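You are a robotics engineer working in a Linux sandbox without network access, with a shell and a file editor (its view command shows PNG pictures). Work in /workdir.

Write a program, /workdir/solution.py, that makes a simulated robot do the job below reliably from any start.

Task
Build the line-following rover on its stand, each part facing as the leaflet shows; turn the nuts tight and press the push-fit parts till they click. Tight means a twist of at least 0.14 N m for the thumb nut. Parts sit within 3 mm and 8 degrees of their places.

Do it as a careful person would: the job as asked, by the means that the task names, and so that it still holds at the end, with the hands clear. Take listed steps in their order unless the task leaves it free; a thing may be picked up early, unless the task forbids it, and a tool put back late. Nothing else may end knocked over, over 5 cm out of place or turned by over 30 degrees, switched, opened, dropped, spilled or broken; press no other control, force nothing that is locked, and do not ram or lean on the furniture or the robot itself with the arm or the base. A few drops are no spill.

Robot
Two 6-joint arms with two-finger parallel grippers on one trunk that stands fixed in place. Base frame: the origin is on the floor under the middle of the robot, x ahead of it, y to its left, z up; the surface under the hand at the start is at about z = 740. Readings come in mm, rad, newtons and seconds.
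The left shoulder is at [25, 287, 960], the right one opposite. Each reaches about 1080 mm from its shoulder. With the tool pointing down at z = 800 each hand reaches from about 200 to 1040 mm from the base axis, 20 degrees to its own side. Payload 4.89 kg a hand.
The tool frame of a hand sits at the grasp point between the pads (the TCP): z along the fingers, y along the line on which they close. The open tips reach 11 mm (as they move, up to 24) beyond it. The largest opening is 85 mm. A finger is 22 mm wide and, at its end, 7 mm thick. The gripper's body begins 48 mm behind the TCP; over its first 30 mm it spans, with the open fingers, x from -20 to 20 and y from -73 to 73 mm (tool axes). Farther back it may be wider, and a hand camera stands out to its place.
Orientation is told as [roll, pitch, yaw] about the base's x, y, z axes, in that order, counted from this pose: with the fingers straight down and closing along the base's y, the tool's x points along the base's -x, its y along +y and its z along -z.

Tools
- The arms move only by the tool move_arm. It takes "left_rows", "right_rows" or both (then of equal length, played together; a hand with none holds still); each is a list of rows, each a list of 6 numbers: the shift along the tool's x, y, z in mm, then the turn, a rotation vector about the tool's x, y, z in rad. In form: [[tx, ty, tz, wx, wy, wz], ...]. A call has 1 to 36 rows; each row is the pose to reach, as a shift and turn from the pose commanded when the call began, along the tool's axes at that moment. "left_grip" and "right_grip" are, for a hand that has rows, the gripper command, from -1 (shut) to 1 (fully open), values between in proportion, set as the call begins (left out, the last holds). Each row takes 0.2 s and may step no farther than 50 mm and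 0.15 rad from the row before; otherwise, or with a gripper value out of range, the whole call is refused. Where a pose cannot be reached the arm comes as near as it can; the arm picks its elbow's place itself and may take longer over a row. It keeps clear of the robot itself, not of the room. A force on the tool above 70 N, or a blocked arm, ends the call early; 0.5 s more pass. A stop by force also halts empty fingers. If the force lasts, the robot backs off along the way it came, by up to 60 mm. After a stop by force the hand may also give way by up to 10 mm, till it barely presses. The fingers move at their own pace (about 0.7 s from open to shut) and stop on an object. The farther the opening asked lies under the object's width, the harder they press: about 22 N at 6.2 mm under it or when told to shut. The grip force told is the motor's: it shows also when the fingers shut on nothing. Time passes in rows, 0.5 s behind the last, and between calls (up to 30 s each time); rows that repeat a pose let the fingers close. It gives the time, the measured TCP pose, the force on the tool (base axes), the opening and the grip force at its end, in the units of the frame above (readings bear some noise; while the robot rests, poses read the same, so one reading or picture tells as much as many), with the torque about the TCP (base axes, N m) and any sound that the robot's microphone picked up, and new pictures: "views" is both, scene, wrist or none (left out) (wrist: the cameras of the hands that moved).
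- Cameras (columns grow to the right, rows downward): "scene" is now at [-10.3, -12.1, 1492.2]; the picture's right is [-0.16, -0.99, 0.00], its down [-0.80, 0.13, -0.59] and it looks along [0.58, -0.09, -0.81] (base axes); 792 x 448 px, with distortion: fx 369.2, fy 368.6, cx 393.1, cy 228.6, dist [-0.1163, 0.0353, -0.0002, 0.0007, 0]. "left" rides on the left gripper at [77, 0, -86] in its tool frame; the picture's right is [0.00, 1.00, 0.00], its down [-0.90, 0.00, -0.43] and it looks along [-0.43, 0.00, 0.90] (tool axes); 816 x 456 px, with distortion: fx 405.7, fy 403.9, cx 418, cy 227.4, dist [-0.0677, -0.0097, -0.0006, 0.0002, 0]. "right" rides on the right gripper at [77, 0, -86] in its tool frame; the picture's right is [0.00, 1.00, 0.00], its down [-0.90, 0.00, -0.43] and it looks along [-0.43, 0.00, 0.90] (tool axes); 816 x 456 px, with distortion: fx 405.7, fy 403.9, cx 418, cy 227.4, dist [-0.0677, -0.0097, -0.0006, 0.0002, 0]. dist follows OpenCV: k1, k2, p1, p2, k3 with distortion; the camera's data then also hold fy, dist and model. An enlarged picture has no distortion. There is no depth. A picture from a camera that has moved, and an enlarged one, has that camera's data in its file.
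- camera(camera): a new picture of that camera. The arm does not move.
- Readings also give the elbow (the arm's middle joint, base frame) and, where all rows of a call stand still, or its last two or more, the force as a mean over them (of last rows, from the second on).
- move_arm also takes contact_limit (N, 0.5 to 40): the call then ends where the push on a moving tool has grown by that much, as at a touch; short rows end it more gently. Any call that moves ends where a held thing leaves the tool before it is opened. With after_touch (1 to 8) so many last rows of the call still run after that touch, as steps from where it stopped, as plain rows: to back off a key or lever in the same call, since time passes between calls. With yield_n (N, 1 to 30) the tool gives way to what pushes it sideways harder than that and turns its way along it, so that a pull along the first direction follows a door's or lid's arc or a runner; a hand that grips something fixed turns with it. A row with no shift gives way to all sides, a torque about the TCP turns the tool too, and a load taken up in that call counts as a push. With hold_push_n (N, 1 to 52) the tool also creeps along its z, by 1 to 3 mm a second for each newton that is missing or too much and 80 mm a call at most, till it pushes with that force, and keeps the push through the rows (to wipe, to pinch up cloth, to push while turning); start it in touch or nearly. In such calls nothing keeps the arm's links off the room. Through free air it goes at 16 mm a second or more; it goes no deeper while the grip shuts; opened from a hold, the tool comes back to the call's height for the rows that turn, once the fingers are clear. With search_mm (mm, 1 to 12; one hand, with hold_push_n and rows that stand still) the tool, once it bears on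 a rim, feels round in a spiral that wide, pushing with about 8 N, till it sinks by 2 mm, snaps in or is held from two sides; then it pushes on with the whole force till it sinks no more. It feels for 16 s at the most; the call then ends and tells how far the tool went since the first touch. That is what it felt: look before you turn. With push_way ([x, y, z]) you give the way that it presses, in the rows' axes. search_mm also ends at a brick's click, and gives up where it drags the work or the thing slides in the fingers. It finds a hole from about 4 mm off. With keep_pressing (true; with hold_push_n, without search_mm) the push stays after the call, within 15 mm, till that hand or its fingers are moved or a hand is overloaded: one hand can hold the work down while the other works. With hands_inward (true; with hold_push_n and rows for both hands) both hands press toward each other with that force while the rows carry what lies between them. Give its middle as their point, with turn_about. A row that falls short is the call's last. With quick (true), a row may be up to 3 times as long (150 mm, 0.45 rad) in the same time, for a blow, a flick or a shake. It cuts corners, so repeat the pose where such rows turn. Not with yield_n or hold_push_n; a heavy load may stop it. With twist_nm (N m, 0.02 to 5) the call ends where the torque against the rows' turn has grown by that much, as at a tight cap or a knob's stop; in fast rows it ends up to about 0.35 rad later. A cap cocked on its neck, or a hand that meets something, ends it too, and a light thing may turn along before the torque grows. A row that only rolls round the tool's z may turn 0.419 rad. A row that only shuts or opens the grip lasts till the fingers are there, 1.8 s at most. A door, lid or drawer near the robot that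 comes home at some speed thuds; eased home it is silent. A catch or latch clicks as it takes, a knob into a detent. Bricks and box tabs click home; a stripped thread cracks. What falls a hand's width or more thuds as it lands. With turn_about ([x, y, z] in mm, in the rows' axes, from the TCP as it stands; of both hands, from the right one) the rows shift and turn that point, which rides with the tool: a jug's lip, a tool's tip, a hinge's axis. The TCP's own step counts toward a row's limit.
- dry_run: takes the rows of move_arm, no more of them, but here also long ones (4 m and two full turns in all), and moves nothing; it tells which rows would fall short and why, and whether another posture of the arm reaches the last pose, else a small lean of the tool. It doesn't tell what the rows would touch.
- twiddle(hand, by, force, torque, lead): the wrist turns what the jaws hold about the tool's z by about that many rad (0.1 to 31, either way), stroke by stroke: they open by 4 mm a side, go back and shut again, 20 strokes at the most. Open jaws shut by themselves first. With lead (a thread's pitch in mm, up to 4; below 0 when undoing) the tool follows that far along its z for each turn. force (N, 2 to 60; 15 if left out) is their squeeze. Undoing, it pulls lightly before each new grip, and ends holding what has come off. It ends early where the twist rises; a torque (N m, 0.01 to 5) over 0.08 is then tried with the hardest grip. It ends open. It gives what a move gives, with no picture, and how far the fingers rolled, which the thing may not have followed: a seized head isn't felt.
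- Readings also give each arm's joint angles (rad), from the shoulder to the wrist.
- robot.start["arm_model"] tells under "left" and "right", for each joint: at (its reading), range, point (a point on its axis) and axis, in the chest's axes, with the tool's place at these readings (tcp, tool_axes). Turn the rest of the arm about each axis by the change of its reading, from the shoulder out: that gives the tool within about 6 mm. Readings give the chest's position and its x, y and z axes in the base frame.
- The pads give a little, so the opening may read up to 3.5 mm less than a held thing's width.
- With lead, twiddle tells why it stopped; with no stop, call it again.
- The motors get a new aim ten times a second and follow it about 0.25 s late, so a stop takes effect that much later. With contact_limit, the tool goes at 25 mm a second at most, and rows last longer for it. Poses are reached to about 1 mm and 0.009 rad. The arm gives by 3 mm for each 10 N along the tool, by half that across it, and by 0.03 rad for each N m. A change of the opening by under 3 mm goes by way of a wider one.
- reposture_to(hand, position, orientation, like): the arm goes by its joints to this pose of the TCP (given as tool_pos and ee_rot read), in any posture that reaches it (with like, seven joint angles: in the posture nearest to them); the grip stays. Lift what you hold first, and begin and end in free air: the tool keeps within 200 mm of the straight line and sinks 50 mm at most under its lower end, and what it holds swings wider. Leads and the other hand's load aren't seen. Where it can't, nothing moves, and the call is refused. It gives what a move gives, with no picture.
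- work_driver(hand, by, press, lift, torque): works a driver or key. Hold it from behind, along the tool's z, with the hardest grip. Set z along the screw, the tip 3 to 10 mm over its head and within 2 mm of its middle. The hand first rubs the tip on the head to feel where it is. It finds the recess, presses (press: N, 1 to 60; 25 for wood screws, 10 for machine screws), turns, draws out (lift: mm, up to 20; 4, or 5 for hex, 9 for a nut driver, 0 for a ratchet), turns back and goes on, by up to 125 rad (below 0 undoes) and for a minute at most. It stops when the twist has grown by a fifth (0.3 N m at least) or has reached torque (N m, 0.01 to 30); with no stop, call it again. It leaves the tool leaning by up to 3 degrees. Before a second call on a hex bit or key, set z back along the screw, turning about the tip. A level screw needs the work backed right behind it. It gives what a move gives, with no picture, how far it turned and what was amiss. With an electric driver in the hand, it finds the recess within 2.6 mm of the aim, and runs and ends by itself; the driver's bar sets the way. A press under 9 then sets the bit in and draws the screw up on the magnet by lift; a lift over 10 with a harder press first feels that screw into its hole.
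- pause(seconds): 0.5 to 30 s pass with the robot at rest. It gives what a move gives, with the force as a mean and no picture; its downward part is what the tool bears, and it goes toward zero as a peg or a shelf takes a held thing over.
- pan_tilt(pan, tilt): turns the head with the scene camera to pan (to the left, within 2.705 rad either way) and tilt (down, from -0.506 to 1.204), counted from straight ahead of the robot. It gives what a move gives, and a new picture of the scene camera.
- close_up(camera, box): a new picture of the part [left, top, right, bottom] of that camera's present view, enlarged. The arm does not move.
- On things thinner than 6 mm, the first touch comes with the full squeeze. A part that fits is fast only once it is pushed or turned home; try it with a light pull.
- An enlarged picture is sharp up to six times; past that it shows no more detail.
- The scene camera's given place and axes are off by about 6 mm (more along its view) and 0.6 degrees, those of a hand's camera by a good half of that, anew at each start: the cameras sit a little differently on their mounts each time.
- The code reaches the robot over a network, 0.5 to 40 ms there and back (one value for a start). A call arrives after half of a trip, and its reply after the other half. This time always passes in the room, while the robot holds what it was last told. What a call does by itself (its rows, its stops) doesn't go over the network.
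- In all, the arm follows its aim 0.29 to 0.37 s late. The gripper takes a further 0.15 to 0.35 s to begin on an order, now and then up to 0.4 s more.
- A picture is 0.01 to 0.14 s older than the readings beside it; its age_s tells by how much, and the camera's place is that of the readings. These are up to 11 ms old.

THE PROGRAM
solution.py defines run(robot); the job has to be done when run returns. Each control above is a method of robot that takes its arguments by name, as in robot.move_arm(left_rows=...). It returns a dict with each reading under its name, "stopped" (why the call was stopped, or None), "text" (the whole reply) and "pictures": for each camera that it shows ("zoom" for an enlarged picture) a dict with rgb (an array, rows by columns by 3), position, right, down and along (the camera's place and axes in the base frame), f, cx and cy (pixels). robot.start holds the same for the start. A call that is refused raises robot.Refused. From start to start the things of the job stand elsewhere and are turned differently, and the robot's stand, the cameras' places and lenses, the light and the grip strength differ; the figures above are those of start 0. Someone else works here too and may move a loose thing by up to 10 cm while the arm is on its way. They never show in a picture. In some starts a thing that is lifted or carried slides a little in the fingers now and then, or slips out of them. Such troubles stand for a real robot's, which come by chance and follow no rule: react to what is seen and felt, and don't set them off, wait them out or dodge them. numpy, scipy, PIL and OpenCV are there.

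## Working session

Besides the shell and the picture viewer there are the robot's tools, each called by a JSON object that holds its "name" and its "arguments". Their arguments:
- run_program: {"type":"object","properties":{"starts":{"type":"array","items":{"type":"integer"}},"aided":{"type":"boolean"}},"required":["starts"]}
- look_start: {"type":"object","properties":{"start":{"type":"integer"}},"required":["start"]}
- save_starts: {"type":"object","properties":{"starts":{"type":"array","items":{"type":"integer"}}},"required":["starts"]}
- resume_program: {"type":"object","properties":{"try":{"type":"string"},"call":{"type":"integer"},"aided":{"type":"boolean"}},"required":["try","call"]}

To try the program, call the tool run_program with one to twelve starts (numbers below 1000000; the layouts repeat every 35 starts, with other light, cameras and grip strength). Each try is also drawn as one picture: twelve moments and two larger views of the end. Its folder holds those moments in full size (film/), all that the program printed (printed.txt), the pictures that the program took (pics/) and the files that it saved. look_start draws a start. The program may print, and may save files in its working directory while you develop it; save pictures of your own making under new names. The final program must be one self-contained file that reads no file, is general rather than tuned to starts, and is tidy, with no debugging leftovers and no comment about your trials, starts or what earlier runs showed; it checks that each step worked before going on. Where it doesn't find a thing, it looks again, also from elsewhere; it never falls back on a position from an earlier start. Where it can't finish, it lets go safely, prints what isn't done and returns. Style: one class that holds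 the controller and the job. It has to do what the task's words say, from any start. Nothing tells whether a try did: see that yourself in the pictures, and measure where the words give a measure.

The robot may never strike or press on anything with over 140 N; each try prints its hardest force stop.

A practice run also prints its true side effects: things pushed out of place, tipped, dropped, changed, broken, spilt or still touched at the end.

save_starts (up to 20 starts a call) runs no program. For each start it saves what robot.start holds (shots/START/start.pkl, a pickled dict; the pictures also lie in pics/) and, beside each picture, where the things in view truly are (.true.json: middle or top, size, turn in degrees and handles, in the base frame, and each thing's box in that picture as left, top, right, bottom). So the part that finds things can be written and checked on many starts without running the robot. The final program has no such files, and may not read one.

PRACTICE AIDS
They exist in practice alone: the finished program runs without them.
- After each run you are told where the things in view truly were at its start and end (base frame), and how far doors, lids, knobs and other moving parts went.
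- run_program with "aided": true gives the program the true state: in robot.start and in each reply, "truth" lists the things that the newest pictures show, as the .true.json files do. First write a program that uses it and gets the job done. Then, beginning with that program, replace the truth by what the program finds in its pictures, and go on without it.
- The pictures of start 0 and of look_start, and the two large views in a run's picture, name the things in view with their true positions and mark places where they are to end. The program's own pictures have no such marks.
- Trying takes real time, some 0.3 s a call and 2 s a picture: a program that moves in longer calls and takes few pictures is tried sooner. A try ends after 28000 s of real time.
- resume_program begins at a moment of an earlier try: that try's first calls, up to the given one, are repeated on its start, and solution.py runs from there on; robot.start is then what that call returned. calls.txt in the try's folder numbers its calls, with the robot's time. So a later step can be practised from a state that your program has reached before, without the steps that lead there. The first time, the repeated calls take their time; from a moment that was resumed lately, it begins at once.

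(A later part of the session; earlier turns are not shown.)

```bash
cd /workdir && cat src/a_geom.py src/b_shape.py src/c_parts.py
```

```text
"""Builds the line-following rover on its stand, step by step as the leaflet shows.

Lengths are in mm and angles in rad; a pose is a 4x4 matrix. The parts are found by
fitting their shapes to pictures, and seated by feel.
"""
import itertools
from types import SimpleNamespace as Record

import cv2
import numpy as np
from scipy.spatial.transform import Rotation

X, Y, Z = np.eye(3)


# ---------------------------------------------------------------- poses

def unit(v):
    v = np.asarray(v, float)
    return v / np.maximum(np.linalg.norm(v, axis=-1, keepdims=True), 1e-12)


def turn(vector):
    return Rotation.from_rotvec(vector).as_matrix()


def turn_vector(matrix):
    return Rotation.from_matrix(matrix).as_rotvec()


def pose(place=(0, 0, 0), axes=np.eye(3)):
    matrix = np.eye(4)
    matrix[:3, :3], matrix[:3, 3] = axes, place
    return matrix


def inverse(matrix):
    return pose(-matrix[:3, 3] @ matrix[:3, :3], matrix[:3, :3].T)


def apply(matrix, points):
    return np.asarray(points, float) @ matrix[:3, :3].T + matrix[:3, 3]


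def shifted(matrix, shift):
    return pose(matrix[:3, 3] + shift, matrix[:3, :3])


def between(a, b):
    """The smallest turn that takes direction a to direction b."""
    a, b = unit(a), unit(b)
    axis = np.cross(a, b)
    if np.linalg.norm(axis) < 1e-6 and a @ b < 0:
        return turn(np.pi * unit(np.cross(a, X if abs(a[0]) < 0.9 else Y)))
    return turn(unit(axis) * np.arctan2(np.linalg.norm(axis), a @ b))


def gap(a, b):
    """Distance and angle between two poses."""
    return np.linalg.norm(a[:3, 3] - b[:3, 3]), np.linalg.norm(turn_vector(a[:3, :3].T @ b[:3, :3]))


def downward(yaw=0.0, lean=0.0):
    """Tool axes with the fingers down; a positive lean turns the hand camera toward the vertical."""
    return turn(Z * yaw) @ turn(Y * lean) @ np.diag([-1.0, 1.0, -1.0])


# ---------------------------------------------------------------- shapes

COLOURS = ['any', 'red', 'blue', 'green', 'purple', 'orange', 'yellow', 'teal', 'white', 'black', 'metal', 'brass',
           'wood', 'table']
COLOUR = {name: i for i, name in enumerate(COLOURS)}


def box(colour, centre, size, rounding=0.0):
    return Record(colour=COLOUR[colour], centre=np.array(centre, float), half=np.array(size, float) / 2, axis=None,
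                  rounding=rounding)


def rod(colour, centre, axis, diameter, length, rounding=0.0):
    half = np.full(3, diameter / 2)
    half[axis] = length / 2
    return Record(colour=COLOUR[colour], centre=np.array(centre, float), half=half, axis=axis, rounding=rounding)


def frame(colour, centre, size, wall):
    """The four walls of a socket."""
    (x, y, z), (a, b, h) = centre, size
    return ([box(colour, (x, y + s * (b - wall) / 2, z), (a, wall, h)) for s in (1, -1)]
            + [box(colour, (x + s * (a - wall) / 2, y, z), (wall, b, h)) for s in (1, -1)])


def edges_of(solid, spacing):
    """Rows of (point, tangent, the two faces' normals, rounding) along a solid's edges; a rod's side has no faces."""
    rows, axes, r = [], np.eye(3), solid.rounding
    flat = int(np.argmin(solid.half)) if solid.half.min() < 0.2 else None

    def along(k):
        n = max(2, int(2 * solid.half[k] / spacing + 0.5))
        return ((np.arange(n) + 0.5) / n * 2 - 1) * (solid.half[k] - r)

    if solid.axis is None:
        for k, a, b in itertools.product(range(3), (1, -1), (1, -1)):
            i, j = (k + 1) % 3, (k + 2) % 3
            if k == flat or (i == flat and a < 0) or (j == flat and b < 0):
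                continue
            n1, n2 = a * axes[i], b * axes[j]
            core = solid.centre + n1 * (solid.half[i] - r) + n2 * (solid.half[j] - r)
            rows += [np.r_[core + t * axes[k], axes[k], n1, n2, r] for t in along(k)]
        return rows
    k, i, j = solid.axis, (solid.axis + 1) % 3, (solid.axis + 2) % 3
    n = max(12, 4 * int(np.pi * solid.half[i] / spacing / 2 + 0.5))
    for end, angle in itertools.product((1,) if flat == k else (1, -1), (np.arange(n) + 0.5) * 2 * np.pi / n):
        out = np.cos(angle) * axes[i] + np.sin(angle) * axes[j]
        core = solid.centre + end * axes[k] * (solid.half[k] - r) + out * (solid.half[i] - r)
        rows.append(np.r_[core, np.cross(axes[k], out), end * axes[k], out, r])
    if flat != k:
        rows += [np.r_[solid.centre + t * axes[k], s * axes[k], np.zeros(6), solid.half[i]]
                 for s in (1, -1) for t in along(k)]
    return rows


def shape(solids, spacing=2.0):
    """A body made of axis-aligned boxes and rods."""
    edges = [edges_of(solid, spacing) for solid in solids]
    centre, half = np.array([s.centre for s in solids]), np.array([s.half for s in solids])
    low, high = (centre - half).min(0), (centre + half).max(0)
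    return Record(solids=solids, spacing=spacing, skin=skin(solids, 1.5 * spacing), centre=centre, half=half, colour=np.array([s.colour for s in solids]),
                  edges=np.concatenate(edges), owner=np.repeat(np.arange(len(solids)), [len(e) for e in edges]),
                  low=low, high=high, corners=np.array(list(itertools.product(*zip(low, high)))))


def cast(body, origin, rays):
    """For each solid of the body and each ray, how far along the ray it is met (inf if not)."""
    rays = np.where(np.abs(rays) < 1e-9, 1e-9, rays).T
    origin = np.reshape(np.transpose(origin), (3, -1))
    slope = 1 / rays
    depth = np.empty((len(body.solids), rays.shape[1]))
    for n, solid in enumerate(body.solids):
        start = origin - solid.centre[:, None]
        if solid.axis is None:
            middle, reach = -start * slope, solid.half[:, None] * np.abs(slope)
            near, far = (middle - reach).max(0), (middle + reach).min(0)
        else:
            k, i, j = solid.axis, (solid.axis + 1) % 3, (solid.axis + 2) % 3
            a, b = rays[i] ** 2 + rays[j] ** 2, start[i] * rays[i] + start[j] * rays[j]
            square = b * b - a * (start[i] ** 2 + start[j] ** 2 - solid.half[i] ** 2)
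            root = np.sign(square) * np.sqrt(np.abs(square))
            middle, reach = -start[k] * slope[k], solid.half[k] * np.abs(slope[k])
            near, far = np.maximum((-b - root) / a, middle - reach), np.minimum((root - b) / a, middle + reach)
        depth[n] = np.where((near <= far) & (far > 0), near, np.inf)
    return depth


def outline(body, eye):
    """The edge points of a body that show from the eye, with outward directions and the colours on either side."""
    core, tangent, n1, n2, r = np.split(body.edges, [3, 6, 9, 12], axis=1)
    sight = unit(core - eye)
    facing1, facing2 = (n1 * sight).sum(1), (n2 * sight).sum(1)
    side = ~n1.any(1)
    crease = (facing1 < 0) & (facing2 < 0)
    out = unit(np.cross(tangent, sight))
    out *= np.where(((n1 + n2) * out).sum(1) < 0, -1, 1)[:, None]
    thin = body.half[body.owner].min(1) < 0.2
    out = np.where((thin & crease)[:, None], out * np.sign((np.where(
        body.half[body.owner].argmin(1)[:, None] == np.abs(n1).argmax(1)[:, None], n2, n1) * out).sum(1))[:, None], out)
    points = core + r * np.where(crease[:, None], (n1 + n2) * np.sqrt(0.5), out)
    crease &= ~thin
    index = np.nonzero(side | (facing1 < 0) | (facing2 < 0))[0]
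    offset = points[index] + 0.3 * out[index] * ~crease[index, None] - eye
    depth = cast(body, eye, unit(offset))
    depth[body.owner[index], np.arange(len(index))] = np.inf
    nearest, far = depth.min(0), np.linalg.norm(offset, axis=1)
    inner = body.colour[body.owner[index]]
    outer = np.where(crease[index], inner, np.where(np.isinf(nearest), 0, body.colour[depth.argmin(0)]))
    keep = (nearest > far - 0.6) & ((inner != outer) | (crease[index] & (nearest > far + 0.3)))
    index = index[keep]
    return Record(index=index, points=points[index], out=out[index], inner=inner[keep], outer=outer[keep],
                  crease=crease[index])


def skin(solids, spacing):
    """Points all over the surfaces of some solids."""
    points = []
    for solid in solids:
        lines = [np.linspace(-1, 1, int(2 * h / spacing) + 2) for h in solid.half]
        faces = [np.stack(np.meshgrid(*[[-1, 1] if i == k else line for i, line in enumerate(lines)]), -1).reshape(-1, 3)
                 for k in range(3)]
        grid = np.concatenate(faces)
        if solid.axis is not None:
            across = np.arange(3) != solid.axis
            grid[:, across] = unit(grid[:, across]) * np.abs(grid[:, across]).max(1, keepdims=True)
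        points.append(solid.centre + grid * solid.half)
    return np.concatenate(points)


def distance(solids, points):
    """How far each point lies outside the solids; inside it is negative."""
    nearest = np.full(len(points), np.inf)
    for solid in solids:
        offset = np.abs(points - solid.centre).T
        beyond = offset - solid.half[:, None]
        if solid.axis is not None:
            i, j = (solid.axis + 1) % 3, (solid.axis + 2) % 3
            beyond = np.stack([beyond[solid.axis], np.hypot(offset[i], offset[j]) - solid.half[i]])
        nearest = np.minimum(nearest, np.sqrt((np.maximum(beyond, 0) ** 2).sum(0)) + np.minimum(beyond.max(0), 0))
    return nearest


def moved(solids, place):
    """The same solids at a pose whose axes are square to theirs."""
    swap = np.abs(np.round(place[:3, :3]))
    return [Record(colour=s.colour, centre=apply(place, s.centre), half=swap @ s.half, rounding=s.rounding,
                   axis=None if s.axis is None else int(swap[:, s.axis].argmax())) for s in solids]



# ---------------------------------------------------------------- the kit
# Every part is described as it sits on the finished rover: x to the back, y to the left, z up.

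UP, ALL_WAYS = [Z], [Z, -Z, X, -X, Y, -Y]
HALF_TURN = {name: pose(axes=turn(np.pi * axis)) for name, axis in zip('xyz', (X, Y, Z))}


def hold(centre, across, width, face, depth):
    """A way to grip: its middle, the line of closing, the width, the size of the face that the pads may touch,
    and how far past the middle the tips go at best."""
    lines = [np.linspace(-size / 2, size / 2, 11 if size else 1) for size in face]
    return Record(centre=np.array(centre, float), across=across, width=width, depth=depth,
                  touch=np.array(list(itertools.product(*lines))))


def kind(name, solids, rests, holds=(), colour='any', spin=None, flip=None, engage=0.0, push=0.0, lean=0.55,
         spacing=2.0):
    """A sort of thing.

    It may rest with any of `rests` pointing up, looks the same when turned about axis `spin` or by half a turn
    about axis `flip`, first meets its seat `engage` short of home, and goes home with a force of `push` while the
    gripper leans by `lean` at most.
    """
    return Record(name=name, body=shape(solids, spacing), rests=[unit(up) for up in rests], holds=holds,
                  colour=COLOUR[colour], spin=spin, flips=[pose()] + ([HALF_TURN[flip]] if flip else []),
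                  engage=engage, push=push, lean=lean)


def motor(colour, side):
    solids = [box(colour, (-6, 0, 0), (43.6, 21.6, 22.1), 1), box('metal', (21.8, 0, 0), (12, 21.4, 22.2), 1.3),
              box('white', (-6.1, 0, 11.1), (36.1, 13, 0.1)), rod('brass', (11.9, side * 13.5, 0), 1, 8.8, 5.4),
              rod('metal', (11.9, side * 19.8, 0), 1, 4.95, 18, 0.5)]
    holds = [hold((x, 0, 0), Y, 21.6, (22, 0, 19), 2) for x in (-7.5, -15)]
    holds += [hold((-7.5, 0, 0), Z, 22, (22, 18, 0), 2), hold((0, 0, 0), X, 55.6, (0, 18, 19), 2)]
    return kind(colour + ' motor', solids, [Z, -Z, X, -X, side * Y, (0.4, -side * 0.9, 0)], holds, colour,
                engage=5, push=22)


RED_MOTOR, BLUE_MOTOR = motor('red', 1), motor('blue', -1)
WHEEL = kind('wheel', [rod('black', (0, 0, 0), 1, 56.2, 18, 3.2), rod('yellow', (0, 9, 0), 1, 44.1, 0.1),
                       rod('yellow', (0, -9, 0), 1, 44.1, 0.1), rod('yellow', (0, 8, 0), 1, 14, 6),
                       rod('black', (0, 11, 0), 1, 5.6, 0.1)],
             [Z, Y, -Y], [hold((0, -3, 0), X, 56, (0, 8, 0), 6)], 'yellow', spin=1, engage=12.6, push=14, lean=0.85)
CELL = kind('cell', [rod('purple', (6.25, 0, 0), 0, 17.95, 52.5, 1.4), rod('red', (-25.75, 0, 0), 0, 17.95, 11.5, 1.4),
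                     rod('metal', (32.5, 0, 0), 0, 13.8, 0.1), rod('metal', (-31.8, 0, 0), 0, 6, 0.6)],
            [Z, X, -X], [hold((x, 0, 0), Y, 18, (30, 0, 0), 4.5) for x in (0, 12, -12)], 'purple',
            spin=0, engage=14, push=27)
SENSOR = kind('line sensor', [box('green', (0, 0, 0), (22, 16, 20.6), 2.1), rod('white', (0, 0, 10.7), 2, 5.85, 0.8)],
              ALL_WAYS, [hold((0, 0, 0), Y, 16, (18, 0, 17), 1), hold((0, 0, 0), X, 22, (0, 12, 17), 1),
                         hold((0, 0, 0.4), Z, 21, (4, 4, 0), 4)],
              'green', flip='z', engage=6, push=22)
SPACER = kind('spacer', [rod('white', (0, 0, 0), 2, 12, 29.7), rod('any', (0, 0, 14.85), 2, 5.65, 0.1),
                         rod('any', (0, 0, -14.85), 2, 5.65, 0.1)],
              [Z, X], [hold((0, 0, 5), Y, 12, (0, 0, 18), 4), hold((0, 0, -2), Y, 12, (0, 0, 24), 2)], 'white',
              spin=2, flip='x', engage=45, spacing=1.5)
DECK = kind('deck', [box('orange', (0, 0, -2), (99.8, 115.7, 4))]
            + frame('black', (20, 0, 2.95), (46.8, 56.7, 5.9), 2.5) + frame('black', (-36, 0, 5.9), (14.5, 24.7, 11.8), 2.4)
            + [rod('any', (x, side * y, 0), 2, 5.8, 0.1) for x, y in ((-38, 44), (38, 49)) for side in (1, -1)],
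            UP, [hold((20, 0, 3), Y, 57, (40, 0, 6), 2), hold((-36, 0, 6), Y, 25, (14, 0, 12), 4),
                 hold((20, 0, 3), X, 47, (0, 40, 6), 2), hold((-36, 0, 6), X, 15, (0, 24, 12), 4)], 'orange',
            engage=15, spacing=3.0)
NUT = kind('thumb nut', [rod('brass', (0, 0, 1.8), 2, 19.1, 9), rod('brass', (0, 0, -4.5), 2, 14.8, 3.6),
                         rod('any', (0, 0, 6.3), 2, 5.7, 0.1), rod('any', (0, 0, -6.3), 2, 5.7, 0.1)],
           [Z, -Z, X], [hold((0, 0, 1.8), Y, 21, (0, 0, 9), 0.5)], 'brass', spin=2, engage=11, lean=0.05, spacing=1.5)
CONTROLLER = kind('controller', [box('teal', (0, 0, 0), (39.9, 49.7, 19.4), 2.2), box('white', (7, 0, 9.7), (13, 34, 0.1)),
                                 rod('green', (-11, 0, 10.2), 2, 7.7, 1)],
                  ALL_WAYS, [hold((0, 0, 0), Y, 50, (36, 0, 15), 1), hold((0, 0, 0), X, 40, (0, 46, 15), 1),
                             hold((0, 0, 0), Z, 19, (36, 46, 0), 1)], 'teal', engage=6, push=22)
SONAR = kind('sonar', [box('blue', (0, 0, 0), (12, 44, 25.2), 2), box('black', (0, 0, -18.7), (7.5, 17.8, 12.3), 0.6)]
             + [rod('metal', (-9.75, y, -0.15), 0, 16, 7.5, 0.5) for y in (12, -12)]
             + [rod('black', (-13.5, y, -0.15), 0, 12.2, 0.1) for y in (12, -12)],
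             ALL_WAYS, [hold((0, 0, 0), Y, 44, (10, 0, 22), 3), hold((-3.75, 0, 0), X, 19.5, (0, 22, 8), 4)],
             'blue', engage=12, push=22, lean=0.85)
MAST = kind('mast', [rod('metal', (0, 0, -33.5), 2, 8, 13, 0.6), rod('black', (0, 0, -3.7), 2, 13.6, 46.6, 0.8),
                     rod('orange', (0, 0, 27.2), 2, 21.8, 15.2, 0.7), rod('orange', (0, 0, 34.5), 2, 17.9, 11.5, 2.8)],
            [Z, (1, 0, -0.11)], [hold((0, 0, 27), Y, 22, (0, 0, 14), 6), hold((0, 0, 3), Y, 14, (0, 0, 24), 4)],
            'orange', spin=2, engage=12.5, push=22, lean=1.1)

STUDS = [(-53, 44), (-53, -44), (23, 49), (23, -49)]
CHASSIS = kind('chassis', [box('metal', (0, 0, -1.5), (199.6, 115.4, 3)), rod('black', (80.1, 0, 6.3), 2, 15.6, 12.6),
                           rod('any', (80.1, 0, 12.6), 2, 8.6, 0.1), box('black', (-7, 0, 1), (72.5, 59.6, 2))]
               + [box('black', (x, 0, 7.85), (2.7, 59.6, 15.7)) for x in (-41.9, 27.9)]
               + [rod('metal', (x, y, 22.4), 2, 4.8, 44.8, 0.5) for x, y in STUDS]
               + [solid for side, colour in ((1, 'red'), (-1, 'blue')) for solid in
                  frame('black', (67.1, side * 43, 2.45), (62.8, 28.7, 4.9), 2.7)
                  + frame('black', (-83.1, side * 26, 2.95), (28.8, 22.8, 5.9), 2.7)
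                  + [box(colour, (67.1, side * 43, 0.1), (53.8, 19.8, 0.1)), box('red', (-30.8, side * 17, 2.1), (12.3, 12.3, 0.1))]
                  + [box('black', (x, side * y, 5.6), (9.4, 2.65, 11.2)) for x in (-31, 17) for y in (6.1, 27.9)]],
               UP, colour='black', spacing=3.0)
STAND = kind('stand', [box('any', (0, 0, -30.5), (219, 150, 3)), box('any', (0, 0, -17), (208, 124, 27))], UP, spacing=3.0)
TABLE_BELOW_CHASSIS = 32.0


def board(side, fixtures):
    cradle = [box('wood', (55, -side * 89 + y, 4), (50, 3, 8)) for y in (13, -13)]
    return kind('board', [box('wood', (0, 0, -4), (220, 260, 8))] + cradle + fixtures, UP, colour='wood', spacing=3.0)


BOARDS = {1: board(1, [rod('wood', (63, y, 5), 2, 4.5, 10) for y in (-26, 16, 58, 100)]
                   + [box('wood', (-52, y, 2), (40, 3, 4)) for y in (-25, -6, 30, 49)]),
          -1: board(-1, [rod('wood', (-7, -51, 6), 2, 19, 12), rod('any', (-7, -51, 12), 2, 9, 0.1),
                         box('wood', (-75, -51, 4), (15, 25, 8))])}
DECK_REST = kind('deck rest', [box('wood', (0, y, 0), (89.5, 9.6, 11.6)) for y in (30, -30)]
                 + [box('wood', (0, 0, -3.6), (11.6, 50.4, 4.4))], UP, colour='wood', flip='z', spacing=3.0)
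LEAFLET = kind('leaflet', [box('white', (0, 0, 0), (3, 426, 303))], [(-0.5, 0, 0.866)], colour='white', spacing=8.0)


def seat(part, place, axes=np.eye(3), way=-Z, on='chassis'):
    """Where a part belongs on the chassis or on the deck, and the way it goes in."""
    return Record(kind=part, pose=pose(place, axes), way=way, on=on)


STEPS = ([seat(RED_MOTOR, (67.1, 43, 11.2)), seat(BLUE_MOTOR, (67.1, -43, 11.2)),
          seat(WHEEL, (79, 70.2, 11.2), turn(np.pi * Z), -Y), seat(WHEEL, (79, -70.2, 11.2), way=Y)]
         + [seat(CELL, (-7, y, 11)) for y in (17, -17)] + [seat(SENSOR, (-83.1, y, 10.1)) for y in (26, -26)]
         + [seat(SPACER, (x, y, 15)) for x, y in STUDS] + [seat(DECK, (-15, 0, 34))]
         + [seat(NUT, (x, y, 40.3)) for x, y in STUDS]
         + [seat(CONTROLLER, (20, 0, 9.5), on='deck'), seat(SONAR, (-36, 0, 24.9), on='deck'), seat(MAST, (80.1, 0, 40))])


def look_alikes(part, place, step=np.pi / 12):
    """All the poses in which the part is the same as at this one."""
    if part.spin is None:
        return [place @ flip for flip in part.flips]
    axis = np.eye(3)[part.spin]
    level = np.cross(Z, place[:3, part.spin]) @ place[:3, :3]
    if np.linalg.norm(level) > 0.05:
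        place = place @ pose(axes=between(part.holds[0].across, level * np.sign(level @ part.holds[0].across + 1e-9)))
    return [place @ pose(axes=turn(axis * angle)) @ flip
            for flip in part.flips for angle in np.arange(0, 2 * np.pi - 1e-6, step)]


def difference(part, a, b):
    """Distance and angle between two poses of a part, its symmetry aside."""
    if part.spin is None:
        return min((gap(a @ flip, b) for flip in part.flips), key=lambda g: g[1])
    along = max((a @ flip)[:3, part.spin] @ b[:3, part.spin] for flip in part.flips)
    return gap(a, b)[0], np.arccos(np.clip(along, -1, 1))


def nearest_alike(part, place, like):
    """The look-alike of a pose that is turned least from another."""
    place = max((place @ flip for flip in part.flips), key=lambda p: -gap(p, like)[1] if part.spin is None
                else p[:3, part.spin] @ like[:3, part.spin])
    if part.spin is None:
        return place
    return pose(place[:3, 3], between(like[:3, part.spin], place[:3, part.spin]) @ like[:3, :3])


def lowest(body, axes):
    """How far the body reaches below its origin when turned so."""
    return -(body.skin @ axes[2]).min()


def thing(part, place):
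    """A thing of some kind at a pose in the room."""
    return Record(kind=part, body=part.body, pose=place)


def size_of(body):
    return np.linalg.norm(body.skin, axis=1).max()
```

```bash
cd /workdir && cat src/d_arm.py src/e_vision.py
```

```text
# ---------------------------------------------------------------- the arms

SIDE = {'left': 1, 'right': -1}
OPEN = 85.0
HAND_CAMERA = pose((77, 0, -86), np.array([[0, 1, 0], [-0.9026, 0, -0.4305], [-0.4305, 0, 0.9026]]).T)
WRIST_RANGE = 2.95


def tip(width):
    """How far the finger tips reach past the grasp point at an opening."""
    return np.sqrt(57.13 ** 2 - (37.57 - (OPEN - width) / 2) ** 2) - 32.74


def fingers(inner, outer=None):
    """The room that the fingers take at an opening, or while they move between two."""
    outer = inner if outer is None else outer
    end, start = tip(inner), tip(outer)

    def pair(half, near, far, top, bottom):
        near, far = inner / 2 + near, outer / 2 + far
        return [box('black', (0, side * (near + far) / 2, (start - top + end - bottom) / 2),
                    (2 * half, far - near, end - bottom - start + top)) for side in (1, -1)]

    return pair(11, 0, 7.5, 38, 0) + pair(7, 7, 14, 42, 6) + pair(19.5, 0, 33, 55, 39)


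def gripper(inner, outer):
    """The room that the whole gripper takes."""
    knee = tip(inner) - 52
    return fingers(inner, outer) + [
        box('black', (0, 0, (knee - 95) / 2), (40, 135 + 16 * outer / OPEN, knee + 95)),
        rod('black', (0, 0, -135), 2, 76, 110), box('black', (67, 0, -95.5), (58, 40, 35)),
        box('black', (-44, 0, -99), (22, 34, 42)), rod('black', (0, 0, -245), 2, 125, 120)]


def posture(hand, tool):
    """How the arm stands for a tool pose: the last joint's angle, the reach to spare, and points along the wrist."""
    mirror = np.array([1, -SIDE[hand], 1])
    place, across, along = tool[:3, 3] * mirror, tool[:3, 0] * mirror, tool[:3, 2] * mirror
    shoulder = np.array([60, -420, 960])
    wrist = place - 242 * along - shoulder
    pan = np.arctan2(wrist[1], wrist[0]) - np.arcsin(134 / max(np.hypot(wrist[0], wrist[1]), 135))
    aside = np.array([-np.sin(pan), np.cos(pan), 0])
    link = unit(np.cross(along, aside))
    forearm_end = wrist - 100 * link - 134 * aside
    reach = np.linalg.norm(forearm_end)
    spare = min(817 - reach, reach - 200, 400 * (0.93 - abs(along @ aside)), 400 * (0.9 - link[2]))
    roll = np.arctan2(np.cross(-link, across) @ along, -link @ across)
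    joints = np.array([wrist, wrist - 100 * link, forearm_end])
    return Record(roll=-SIDE[hand] * roll, spare=spare, joints=(joints + shoulder) * mirror)


def reachable(hand, tool, spare=12):
    stance = posture(hand, tool)
    return stance.spare > spare and abs(stance.roll) < WRIST_RANGE and tool[1, 3] * SIDE[hand] > -260


def path(hand, start, end, stride=40.0):
    """Poses along the straight line between two, turning the way that the last joint allows."""
    swing = turn_vector(between(start[:3, 2], end[:3, 2]))
    first, last = posture(hand, start).roll, posture(hand, end).roll

    def at(share):
        tool = pose(start[:3, 3] + share * (end[:3, 3] - start[:3, 3]), turn(share * swing) @ start[:3, :3])
        return tool @ pose(axes=turn(Z * (first + share * (last - first) - posture(hand, tool).roll)))

    count = int(max(gap(start, end)[0] / stride, abs(last - first) / 0.13, np.linalg.norm(swing) / 0.13)) + 1
    while True:
        poses = [at(share) for share in np.arange(1, count) / count] + [end]
        if count > 100 or all(gap(a, b)[1] < 0.135 for a, b in zip([start] + poses, poses)):
            return poses
        count += 1 + count // 5


def nearest(solids, place, points, most):
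    """How near the points come to some solids at a pose, up to `most`."""
    local = (points - place[:3, 3]) @ place[:3, :3]
    x, y, z = local.T
    for solid in solids:
        (a, b, c), (da, db, dc) = solid.centre, solid.half + max(most, 0)
        slab = np.nonzero(np.abs(z - c) < dc)[0]
        close = slab[(np.abs(x[slab] - a) < da) & (np.abs(y[slab] - b) < db)]
        if len(close):
            most = min(most, distance([solid], local[close]).min())
    return most


def clearance(hand, tool, opening, points, floor, load=None, most=25):
    """How near the arm, with its fingers between two openings and with its load, comes to the points or the floor."""
    solids, joints = gripper(*opening), posture(hand, tool).joints
    bottom = tool[2, 3] + min(s.centre @ tool[2, :3] - s.half @ np.abs(tool[2, :3]) for s in solids)
    wrist_bottom = joints[:, 2].min() - 65
    most = min(most, bottom - floor, wrist_bottom - floor)
    if load:
        place = tool @ load.pose
        load_bottom = apply(place, load.body.corners)[:, 2].min()
        most = nearest(load.body.solids, place, points[points[:, 2] > load_bottom - most], min(most, load_bottom - floor))
    high = points[points[:, 2] > wrist_bottom - most]
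    most = min(most, np.linalg.norm(high[:, None] - joints, axis=2).min(initial=200) - 65)
    return nearest(solids, tool, points[points[:, 2] > bottom - most], most)


def grips(part):
    """The ways to hold a part that keep the gripper off it, each with the tool's pose in the part's frame and a cost."""
    found = []
    for rank, way in enumerate(part.holds):
        for sign, angle, less in itertools.product((1, -1), np.arange(24) * np.pi / 12, (0, 1.5, 3, 5, 7, 9)):
            across, depth = sign * way.across, way.depth - less
            along = turn(across * angle) @ np.roll(way.across, 1)
            axes = np.c_[np.cross(across, along), across, along]
            touch = way.touch @ axes
            bite = np.minimum(depth - touch[:, 2], 11 - np.abs(touch[:, 0])).max()
            tool = pose(way.centre + along * (depth - tip(way.width)), axes)
            if bite >= 2 and nearest(gripper(way.width + 2, way.width + 8), tool, part.body.skin, 1) > 0.4:
                found.append(Record(tool=tool, width=way.width, cost=0.3 * rank + 0.15 * less + 0.5 * max(4 - bite, 0)))
    return found


def lean_of(tool):
    """How far the fingers point away from straight down."""
    return np.arccos(np.clip(-tool[..., 2, 2], -1, 1))


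def slope_of(tool):
    """How far the line of closing is from level."""
    return np.abs(tool[..., 2, 1])


def cheapest(options, extra, patience=8):
    """The least total and its option among (cost, option) pairs.

    `extra` is slow, so it is asked only if need be, and only `patience` more times once an option works.
    """
    least, best = np.inf, None
    for cost, option in sorted(options, key=lambda pair: pair[0]):
        patience -= best is not None
        if cost >= least or patience < 0:
            break
        total = cost + extra(option)
        if total < least:
            least, best = total, option
    return least, best


# ---------------------------------------------------------------- pictures

# For each colour: the ends of its line in the plane of ln(red / green) and ln(blue / green), the width of that line,
# and the least and most brightness, with the surroundings at 1.
TINTS = {'red': ((0.55, -0.05), (1.7, -0.1), 0.17, 0.1, 3), 'blue': ((-0.35, 0.5), (-1.3, 1.2), 0.22, 0.1, 3),
         'green': ((-0.5, -0.25), (-1.7, -0.8), 0.18, 0.1, 3), 'purple': ((0.25, 0.45), (0.9, 1.3), 0.17, 0.1, 3),
         'orange': ((0.5, -0.75), (0.9, -1.7), 0.2, 0.25, 3), 'yellow': ((0.25, -1.2), (0.3, -2.8), 0.16, 0.15, 3),
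         'teal': ((-0.2, 0.05), (-0.7, 0.15), 0.1, 0.1, 0.68), 'white': ((-0.05, 0.03), (0.1, -0.15), 0.09, 0.55, 3),
         'black': ((-0.05, 0.02), (0.08, -0.1), 0.2, 0, 0.5), 'metal': ((-0.15, 0.1), (0.2, -0.35), 0.1, 0.2, 3),
         'brass': ((0, -0.2), (0.25, -0.9), 0.15, 0.2, 3), 'wood': ((0.14, -0.26), (0.36, -0.62), 0.06, 0.4, 1.6),
         'table': ((-0.02, 0), (-0.25, 0.14), 0.055, 0.5, 1.3)}
LEVEL = 150.0


def likeness(rgb):
    """For each pixel and colour, from 0 to 1, how well a surface of that colour would explain it."""
    tint = np.log((rgb[..., [0, 2]] + 6) / (rgb[..., 1:2] + 6))
    brightness = rgb @ np.array([0.33, 0.47, 0.2]) / LEVEL
    result = np.ones(rgb.shape[:-1] + (len(COLOURS),), np.float32)
    for name, (start, end, width, least, most) in TINTS.items():
        line, offset = np.subtract(end, start), tint - start
        aside = offset - np.clip(offset @ line / (line @ line), 0, 1)[..., None] * line
        inside = np.clip((brightness - least) / 0.12 + 1, 0, 1) * np.clip((most - brightness) / 0.12 + 1, 0, 1)
        result[..., COLOUR[name]] = np.exp(-0.5 * ((aside ** 2).sum(-1) / width ** 2) ** 1.5) * inside
    return result


def evidence_table():
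    """For each of 64^3 pixel values and each colour: from -1 (surely not that) to 1 (that, and no background)."""
    levels = np.arange(64) * 4 + 1.5
    like = likeness(np.stack(np.meshgrid(levels, levels, levels, indexing='ij'), -1).reshape(-1, 3))
    ground = np.repeat(like[:, [COLOUR['wood'], COLOUR['table']]].max(1, keepdims=True), len(COLOURS), 1)
    ground[:, COLOUR['wood']], ground[:, COLOUR['table']] = like[:, COLOUR['table']], like[:, COLOUR['wood']]
    for shiny in ('white', 'brass'):
        like[:, COLOUR[shiny]] = np.maximum(like[:, COLOUR[shiny]], 0.8 * like[:, [COLOUR['wood'], COLOUR['table']]].max(1))
    table = like * (1 - ground) - (1 - like) * (1 + ground) / 2
    table[:, COLOUR['any']] = 0
    return table


EVIDENCE = evidence_table()


def balanced(rgb):
    """The picture with the colour cast taken out, so that table and boards look as usual."""
    rgb = cv2.GaussianBlur(rgb.astype(np.float32), (0, 0), 0.7)
    sample = rgb[::12, ::12].reshape(-1, 3)
    brightness = sample.mean(1)
    sample = sample[brightness > 0.6 * np.percentile(brightness, 75)]
    gain = np.clip(LEVEL / np.median(sample.mean(1)), 0.75, 1.6)
    shifts = np.linspace(-0.16, 0.16, 9)
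    casts = np.array([[red, 0, blue] for red in shifts for blue in shifts])
    like = likeness(sample[::4] * gain * np.exp(casts)[:, None])
    merit = like[..., [COLOUR['wood'], COLOUR['table']]].max(-1).mean(1) - 3 * (casts ** 2).sum(1)
    weight = np.exp((merit - merit.max()) / 0.02)
    return rgb * (gain * np.exp(weight @ casts / weight.sum())).astype(np.float32)


def make_view(picture, camera, screens=()):
    """A picture without distortion, its camera's pose, and the (body, pose) pairs that may hide things in it."""
    rgb = balanced(picture['rgb'])
    return Record(rgb=rgb, lab=cv2.cvtColor(np.minimum(rgb / 300, 1), cv2.COLOR_RGB2Lab), camera=camera,
                  eye=camera[:3, 3], focal=picture['f'], centre=np.array([picture['cx'], picture['cy']]) - 0.5,
                  size=np.array(rgb.shape[1::-1]), screens=list(screens))


def project(view, points):
    local = apply(inverse(view.camera), points)
    return local[..., :2] / np.maximum(local[..., 2:], 1) * view.focal + view.centre


def rays(view, pixels):
    flat = (np.asarray(pixels, float) - view.centre) / view.focal
    return unit(np.concatenate([flat, np.ones_like(flat[..., :1])], -1)) @ view.camera[:3, :3].T


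def on_level(view, pixels, height):
    """Where the rays through pixels reach a height."""
    along = rays(view, pixels)
    return view.eye + along * (height - view.eye[2]) / np.minimum(along[..., 2:], -0.01)


def seen(view, points):
    """Which points are in the picture with nothing known before them."""
    pixels = project(view, points)
    clear = ((pixels > 3) & (pixels < view.size - 4)).all(1)
    far = np.linalg.norm(points - view.eye, axis=1)
    for body, place in view.screens:
        depth = cast(body, apply(inverse(place), view.eye), unit(points - view.eye) @ place[:3, :3])
        clear &= depth.min(0) > far - 1
    return clear


def sample(image, pixels):
    return cv2.remap(image, pixels.astype(np.float32), None, cv2.INTER_LINEAR, borderMode=cv2.BORDER_REPLICATE)


def codes(rgb):
    """Each pixel's row in the table of evidence."""
    level = np.clip(rgb / np.maximum(rgb.max(-1, keepdims=True) / 255, 1) / 4, 0, 63).astype(np.int32)
    return (level[..., 0] * 64 + level[..., 1]) * 64 + level[..., 2]


# ---------------------------------------------------------------- fitting shapes to pictures

AREA_WORTH = 1 / 6


def surface(body, eye):
    """An even scatter of the body's points that face the eye, their colours, and the area that each stands for."""
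    middle = (body.low + body.high) / 2
    axes = between(Z, middle - eye)
    span = (body.corners - middle) @ axes[:, :2]
    step = max(0.7 * body.spacing, np.sqrt(np.prod(np.ptp(span, axis=0)) / 700))
    lines = [np.arange(low, high, step) for low, high in zip(1.08 * span.min(0), 1.08 * span.max(0))]
    along = unit(middle + np.stack(np.meshgrid(*lines), -1).reshape(-1, 2) @ axes[:, :2].T - eye)
    depth = cast(body, eye, along)
    met = np.isfinite(depth.min(0))
    return eye + along[met] * depth.min(0)[met, None], body.colour[depth.argmin(0)[met]], step ** 2


def edges_near(view, body, place, reach):
    """Looks across the body's outline, by `reach` either way, for the three likeliest edges at each point."""
    line = outline(body, apply(inverse(place), view.eye))
    points, out = apply(place, line.points), line.out @ place[:3, :3].T
    keep = seen(view, points) & seen(view, points + out * min(reach, 2))
    if keep.sum() < 4:
        return None
    points, out, inner, outer = points[keep], out[keep], line.inner[keep], line.outer[keep]
    tangents = body.edges[line.index[keep], 3:6] @ place[:3, :3].T
    pixels = project(view, points)
    ahead = project(view, points + tangents) - pixels
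    scale = view.focal / np.median((points - view.eye) @ view.camera[:3, 2])
    along = unit(ahead)
    normal = along[:, ::-1] * (1, -1)
    normal *= np.sign(((project(view, points + out) - pixels) * normal).sum(1, keepdims=True) + 1e-9)
    step = max(0.5, reach * scale / 24)
    lag = max(1, round(1 / step))
    offsets = step * np.arange(-(count := int(max(reach * scale, 2) / step) + 4 * lag), count + 1)
    grid = pixels[:, None] + offsets[:, None] * normal[:, None]
    lab = sum(sample(view.lab, grid + shift * along[:, None]) for shift in (-1.5, 0, 1.5)) / 3 * (1, 1.5, 1.5)
    slope = np.linalg.norm(lab[:, 2 * lag:] - lab[:, :-2 * lag], axis=2)[:, 2 * lag:-2 * lag]
    code = codes(sample(view.rgb, grid))
    ours = EVIDENCE[code, inner[:, None]] - EVIDENCE[code, outer[:, None]]
    change = (ours[:, :-6 * lag] - ours[:, 6 * lag:]) / 2
    worth = slope / (slope + 5) * np.clip(0.75 + change, 0.15, 1.25)
    before, peak, after = slope[:, :-2], slope[:, 1:-1], slope[:, 2:]
    worth = worth[:, 1:-1] * (peak >= before) * (peak > after)
    found = offsets[3 * lag + 1:-3 * lag - 1] + step * np.clip(
        0.5 * (before - after) / np.minimum(before - 2 * peak + after, -1e-6), -0.5, 0.5)
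    best = np.argsort(-worth, axis=1)[:, :3]
    pull = np.stack([((project(view, points + axis * 0.01) - pixels) * normal).sum(1) for axis in (X, Y, Z)], 1)
    length = np.minimum(np.linalg.norm(ahead, axis=1) / scale, 1) * body.spacing * np.where(line.crease[keep], 0.2, 1)
    return Record(points=points, pull=pull * 100 / scale, length=length, grain=1 / scale,
                  found=np.take_along_axis(found, best, 1) / scale, worth=np.take_along_axis(worth, best, 1))


def stiffness(shift, angle, axes=np.eye(3)):
    """How firmly a pose is believed, from the spread of its place and of its angles along some axes."""
    spread = np.r_[np.broadcast_to(shift, 3), np.broadcast_to(angle, 3)]
    both = np.kron(np.eye(2), axes)
    return both @ np.diag(spread ** -2.0) @ both.T


def twist_between(a, b):
    return np.r_[b[:3, 3] - a[:3, 3], turn_vector(b[:3, :3] @ a[:3, :3].T)]


def refine(body, place, views, reaches=(4, 2, 1), belief=stiffness(6, 0.25)):
    """Moves a pose until the body's outline lies on edges of the views. Gives the pose and its stiffness."""
    start, firmness = place, belief
    for reach in reaches:
        parts = [e for e in (edges_near(view, body, place, reach) for view in views) if e]
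        if not parts:
            break
        points, pull, length, found, worth = (np.concatenate([getattr(e, name) for e in parts])
                                              for name in ('points', 'pull', 'length', 'found', 'worth'))
        noise = np.concatenate([np.full(len(e.points), np.hypot(0.12, 0.4 * e.grain)) for e in parts])[:, None]
        lever = np.c_[pull, np.cross(points - place[:3, 3], pull)]
        step, back = np.zeros(6), twist_between(place, start)
        for width in reach * np.array([0.7, 0.6, 0.5, 0.4, 0.3, 0.25, 0.2, 0.2]):
            near = worth * np.exp(-0.5 * (found - (lever @ step)[:, None]) ** 2 / (width ** 2 + noise ** 2))
            share = near / (near.sum(1, keepdims=True) + 0.25) * length[:, None] / 8 / noise ** 2
            firmness = belief + lever.T @ (lever * share.sum(1, keepdims=True))
            step = np.linalg.solve(firmness, lever.T @ (share * found).sum(1) + belief @ back)
        place = pose(place[:3, 3] + step[:3], turn(step[3:]) @ place[:3, :3])
    return place, firmness


def rate(body, place, views, slack=0.35):
    """How well the views bear out a pose: the sum of the evidence, that as a share of the most, and the amount seen."""
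    total = amount = 0.0
    for view in views:
        edges = edges_near(view, body, place, 3 * slack)
        if not edges:
            continue
        near = np.exp(-0.5 * edges.found ** 2 / (slack ** 2 + edges.grain ** 2))
        points, colours, area = surface(body, apply(inverse(place), view.eye))
        points = apply(place, points)
        pixels = sample(view.rgb, project(view, points)[None])[0]
        shown = seen(view, points)
        total += (2 * np.minimum(edges.worth * near, 0.8).max(1) - 0.6) @ edges.length
        total += EVIDENCE[codes(pixels), colours][shown].sum() * area * AREA_WORTH
        amount += edges.length.sum() + shown.sum() * area * AREA_WORTH
    return Record(pose=place, total=total, share=total / max(amount, 1), amount=amount)


def patch(view, centre, radius, grain):
    """The view around a point, square to the line of sight: maps of edges in six directions, then of each colour."""
    axes = between(Z, centre - view.eye)
    line = np.arange(-(half := int(radius / grain)), half + 1) * grain
    points = centre + np.stack(np.meshgrid(line, line), -1) @ axes[:, :2].T
    shown = seen(view, points[::3, ::3].reshape(-1, 3)).reshape((2 * half) // 3 + 1, -1)
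    shown = cv2.resize(shown.astype(np.float32), points.shape[:2])
    pixels = project(view, points)
    blur = max(0.4 * grain * view.focal / np.linalg.norm(centre - view.eye), 0.3)
    lab, rgb = (sample(cv2.GaussianBlur(image, (0, 0), blur), pixels) for image in (view.lab, view.rgb))
    right, down = (cv2.Sobel(lab, cv2.CV_32F, *way) / 4 for way in ((1, 0), (0, 1)))
    maps = []
    for angle in np.arange(6) * np.pi / 6:
        c, s = np.float32(np.cos(angle)), np.float32(np.sin(angle))
        edge = np.linalg.norm(c * right + s * down, axis=2) - np.linalg.norm(c * down - s * right, axis=2) - 1.5
        edge = np.maximum(edge, 0)
        maps.append(2 * cv2.GaussianBlur(cv2.dilate(edge / (edge + 5), np.ones((2, 2))), (0, 0), 0.8) - 0.6)
    maps = np.concatenate([maps, np.moveaxis(EVIDENCE[codes(rgb)], 2, 0)]) * shown
    return Record(maps=maps.astype(np.float32), axes=axes, eye=view.eye, half=half)


def match(body, place, area, shifts, grain):
    """The evidence in a patch for the body at a pose, with each of these shifts."""
    eye = apply(inverse(place), area.eye)
    line, (points, colours, weight) = outline(body, eye), surface(body, eye)
    axes = place[:3, :3].T @ area.axes
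    out, tangents = line.out @ axes, body.edges[line.index, 3:6] @ axes
    layers = np.r_[np.round(np.arctan2(out[:, 1], out[:, 0]) * 6 / np.pi).astype(int) % 6, 6 + colours]
    weights = np.r_[np.hypot(tangents[:, 0], tangents[:, 1]) * body.spacing * np.where(line.crease, 0.2, 1),
                    np.full(len(points), weight * AREA_WORTH)].astype(np.float32)
    local = (np.r_[line.points, points] - eye) @ axes
    moves = np.round(shifts @ area.axes[:, :2] / grain).astype(int)
    first, size = moves.min(0), np.ptp(moves, axis=0) + 1
    corner = np.round(local[:, :2] / local[:, 2:] * np.linalg.norm(eye) / grain).astype(int) + area.half + first
    corner = np.clip(corner, 0, 2 * area.half + 1 - size)
    windows = np.lib.stride_tricks.sliding_window_view(area.maps, size[::-1], (1, 2))
    scores = np.tensordot(weights, windows[layers, corner[:, 1], corner[:, 0]], 1)
    return scores[moves[:, 1] - first[1], moves[:, 0] - first[0]]


def resting_turns(part, yaws=None):
    """The ways in which a part may be turned when it lies on something level."""
    turns = []
    for up in part.rests:
        upright = part.spin is not None and abs(up[part.spin]) > 0.9
        for yaw in [0] if upright else np.arange(0, 2 * np.pi - 0.01, np.pi / 12) if yaws is None else yaws:
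            axes = pose(axes=turn(Z * yaw) @ between(up, Z))
            if all(difference(part, axes, other)[1] > 0.01 for other in turns[-24:] if len(part.flips) > 1):
                turns.append(axes)
    return [t[:3, :3] for t in turns]


def search(part, near, views, reach, floors, turns, tilts=0, keep=6):
    """The likeliest poses of a part that lies within reach of a point, on a floor at one of these heights."""
    body = part.body
    size = size_of(body)
    grain = max(0.55 * body.spacing, reach / 28)
    centre = np.r_[near[:2], np.mean(floors) + min(size / 2, lowest(body, turns[0]))]
    areas = [patch(view, centre, 1.15 * (size + reach) + np.ptp(floors) + 0.5 * size, grain) for view in views]
    line = np.arange(-reach, reach + 0.01, grain)
    grid = np.stack(np.meshgrid(line, line, np.array(floors, float) - centre[2]), -1).reshape(-1, 3)
    grid = grid[np.hypot(grid[:, 0], grid[:, 1]) <= reach]

    def best_place(axes):
        shifts = grid + Z * lowest(body, axes)
        scores = sum(match(body, pose(centre, axes), area, shifts, grain) for area in areas)
        return Record(total=scores.max(), pose=pose(centre + shifts[scores.argmax()], axes))

    found = distinct(part, [best_place(axes) for axes in turns], 0.3)
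    for _ in range(tilts):
        leans = [turn(Z * k * np.pi / 3) @ X * 0.3 for k in range(6)]
        found += [best_place(turn(lean) @ guess.pose[:3, :3]) for guess in found[:4] for lean in leans]
        found = distinct(part, found, 0.25)
    return [guess.pose for guess in distinct(part, found, 0.5)[:keep]]


def distinct(part, guesses, angle, most=12):
    """The best guesses, without those that are nearly the same as a better one."""
    kept = []
    for guess in sorted(guesses, key=lambda g: -g.total):
        if len(kept) < most and all((difference(part, guess.pose, k.pose) > np.array([8, angle])).any() for k in kept):
            kept.append(guess)
    return kept


def settle(part, guesses, views, reaches=(4, 2, 1)):
    """Refines and rates guesses; gives the distinct ones, best first."""
    return distinct(part, [rate(part.body, refine(part.body, guess, views, reaches)[0], views) for guess in guesses], 0.5)


def by_its_hole(place, views):
    """A wheel's pose, turned round if its hub's hole is on the other side. None if no view shows a face well."""
    view = max(views, key=lambda view: abs(unit(view.eye - place[:3, 3]) @ place[:3, 1]))
    facing = unit(view.eye - place[:3, 3]) @ place[:3, 1]
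    place = place if facing > 0 else place @ HALF_TURN['z']
    ring = np.array([turn(Y * k * np.pi / 6) @ X for k in range(12)])
    points = apply(place, np.array([0.8, 1.6, 4.9])[:, None, None] * ring + 11 * Y)
    if abs(facing) < 0.55 or not seen(view, points[2]).all():
        return None
    light = sample(view.rgb, project(view, points))[..., :2].mean(2)
    return place if np.percentile(light[:2], 30) < 0.68 * np.median(light[2]) else place @ HALF_TURN['z']


def covered(view, solids_at):
    """The pixels that some (solid, pose) pairs take up."""
    mask = np.zeros(view.size[::-1], np.uint8)
    signs = np.array(list(itertools.product((1, -1), repeat=3)))
    for solid, place in solids_at:
        corners = project(view, apply(place, solid.centre + signs * (solid.half + 1.5)))
        cv2.fillConvexPoly(mask, cv2.convexHull(np.clip(corners, -5000, 5000).astype(np.int32)), 1)
    return mask > 0


def hints(view, part, known):
    """Where a picture has the part's colour, or for a shiny part any contrast, that no known thing accounts for."""
    shiny = COLOURS[part.colour] in ('white', 'brass')
    solids = [(solid, t.pose) for t in known for solid in t.body.solids]
    alike = (part.colour, COLOUR['white'], COLOUR['metal'], COLOUR['any']) if shiny else (part.colour, COLOUR['white'])
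    evidence = EVIDENCE[codes(view.rgb), part.colour]
    heat = np.maximum(evidence, 0)
    heat[covered(view, [pair for pair in solids if pair[0].colour in alike])] = 0
    if shiny:
        lab = np.clip(view.lab * 2 + (0, 128, 128), 0, 255).astype(np.uint8)
        contrast = np.linalg.norm(lab.astype(np.float32) - cv2.medianBlur(lab, int(view.focal / 16) * 2 + 1), axis=2)
        contrast[covered(view, [pair for pair in solids if pair[0].colour != COLOUR['wood'] or pair[0].half.max() < 60])] = 0
        heat = np.maximum(heat / 2, np.clip(contrast / 30 - 0.15, 0, 1) * (evidence > -0.45))
    shown = ~covered(view, [(solid, place) for body, place in view.screens for solid in body.solids])
    return np.dstack([heat * shown, shown]).astype(np.float32)


def spots(part, views, known, middle, extent, heights, most):
    """The places in an area, at some heights, where the views agree best that the part may be."""
    lines = [np.arange(-half, half, 2.5) + centre for centre, half in zip(middle, extent)]
    images, found = [hints(view, part, known) for view in views], []
    for height in heights:
        grid = np.stack(np.meshgrid(*lines, height), -1)[:, :, 0]
        total = sum(cv2.remap(image, project(view, grid).astype(np.float32), None, cv2.INTER_LINEAR)
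                    for view, image in zip(views, images))
        heat = cv2.GaussianBlur(total[..., 0] / (total[..., 1] + 0.3), (0, 0), max(size_of(part.body) / 12, 1.6))
        peaks = (heat == cv2.dilate(heat, np.ones((9, 9)))) & (heat > 0.07)
        found += zip(heat[peaks], grid[peaks])
    kept = []
    for _, place in sorted(found, key=lambda pair: -pair[0]):
        if all(np.hypot(*(place - other)[:2]) > 0.7 * size_of(part.body) for other in kept):
            kept.append(place)
    return kept[:most]


def best_views(views, point, radius, count=3):
    """The views that show all round a point from nearest."""
    ring = point + radius * np.array([(0, 0, 0), X, -X, Y, -Y, Z])
    shown = [(seen(view, ring).mean(), view) for view in views]
    shown.sort(key=lambda pair: np.linalg.norm(pair[1].eye - point) / (pair[0] + 0.01))
    return [view for share, view in shown[:count] if share > 0.6]


def hand_eye(views, fits):
    """From fits of one fixed body in several views: the error of the camera's mount, and the body's true pose."""
    first = fits[0][0]
    normal, right = np.diag(np.r_[np.zeros(6), np.full(3, 5.0 ** -2), np.full(3, 0.01 ** -2)]), np.zeros(12)
    for view, (place, firmness) in zip(views, fits):
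        axes = view.camera[:3, :3]
        swing = np.cross(axes.T, place[:3, 3] - view.eye).T
        effect = np.block([[np.eye(3), np.zeros((3, 3)), -axes, -swing], [np.zeros((3, 3)), np.eye(3), np.zeros((3, 3)), -axes]])
        weight = np.linalg.inv(np.linalg.inv(firmness) + np.linalg.inv(stiffness(0.15, 0.001)))
        normal += effect.T @ weight @ effect
        right += effect.T @ weight @ twist_between(first, place)
    body_shift, body_turn, mount_shift, mount_turn = np.linalg.solve(normal, right).reshape(4, 3)
    return pose(mount_shift, turn(mount_turn)), pose(first[:3, 3] + body_shift, turn(body_turn) @ first[:3, :3])
```

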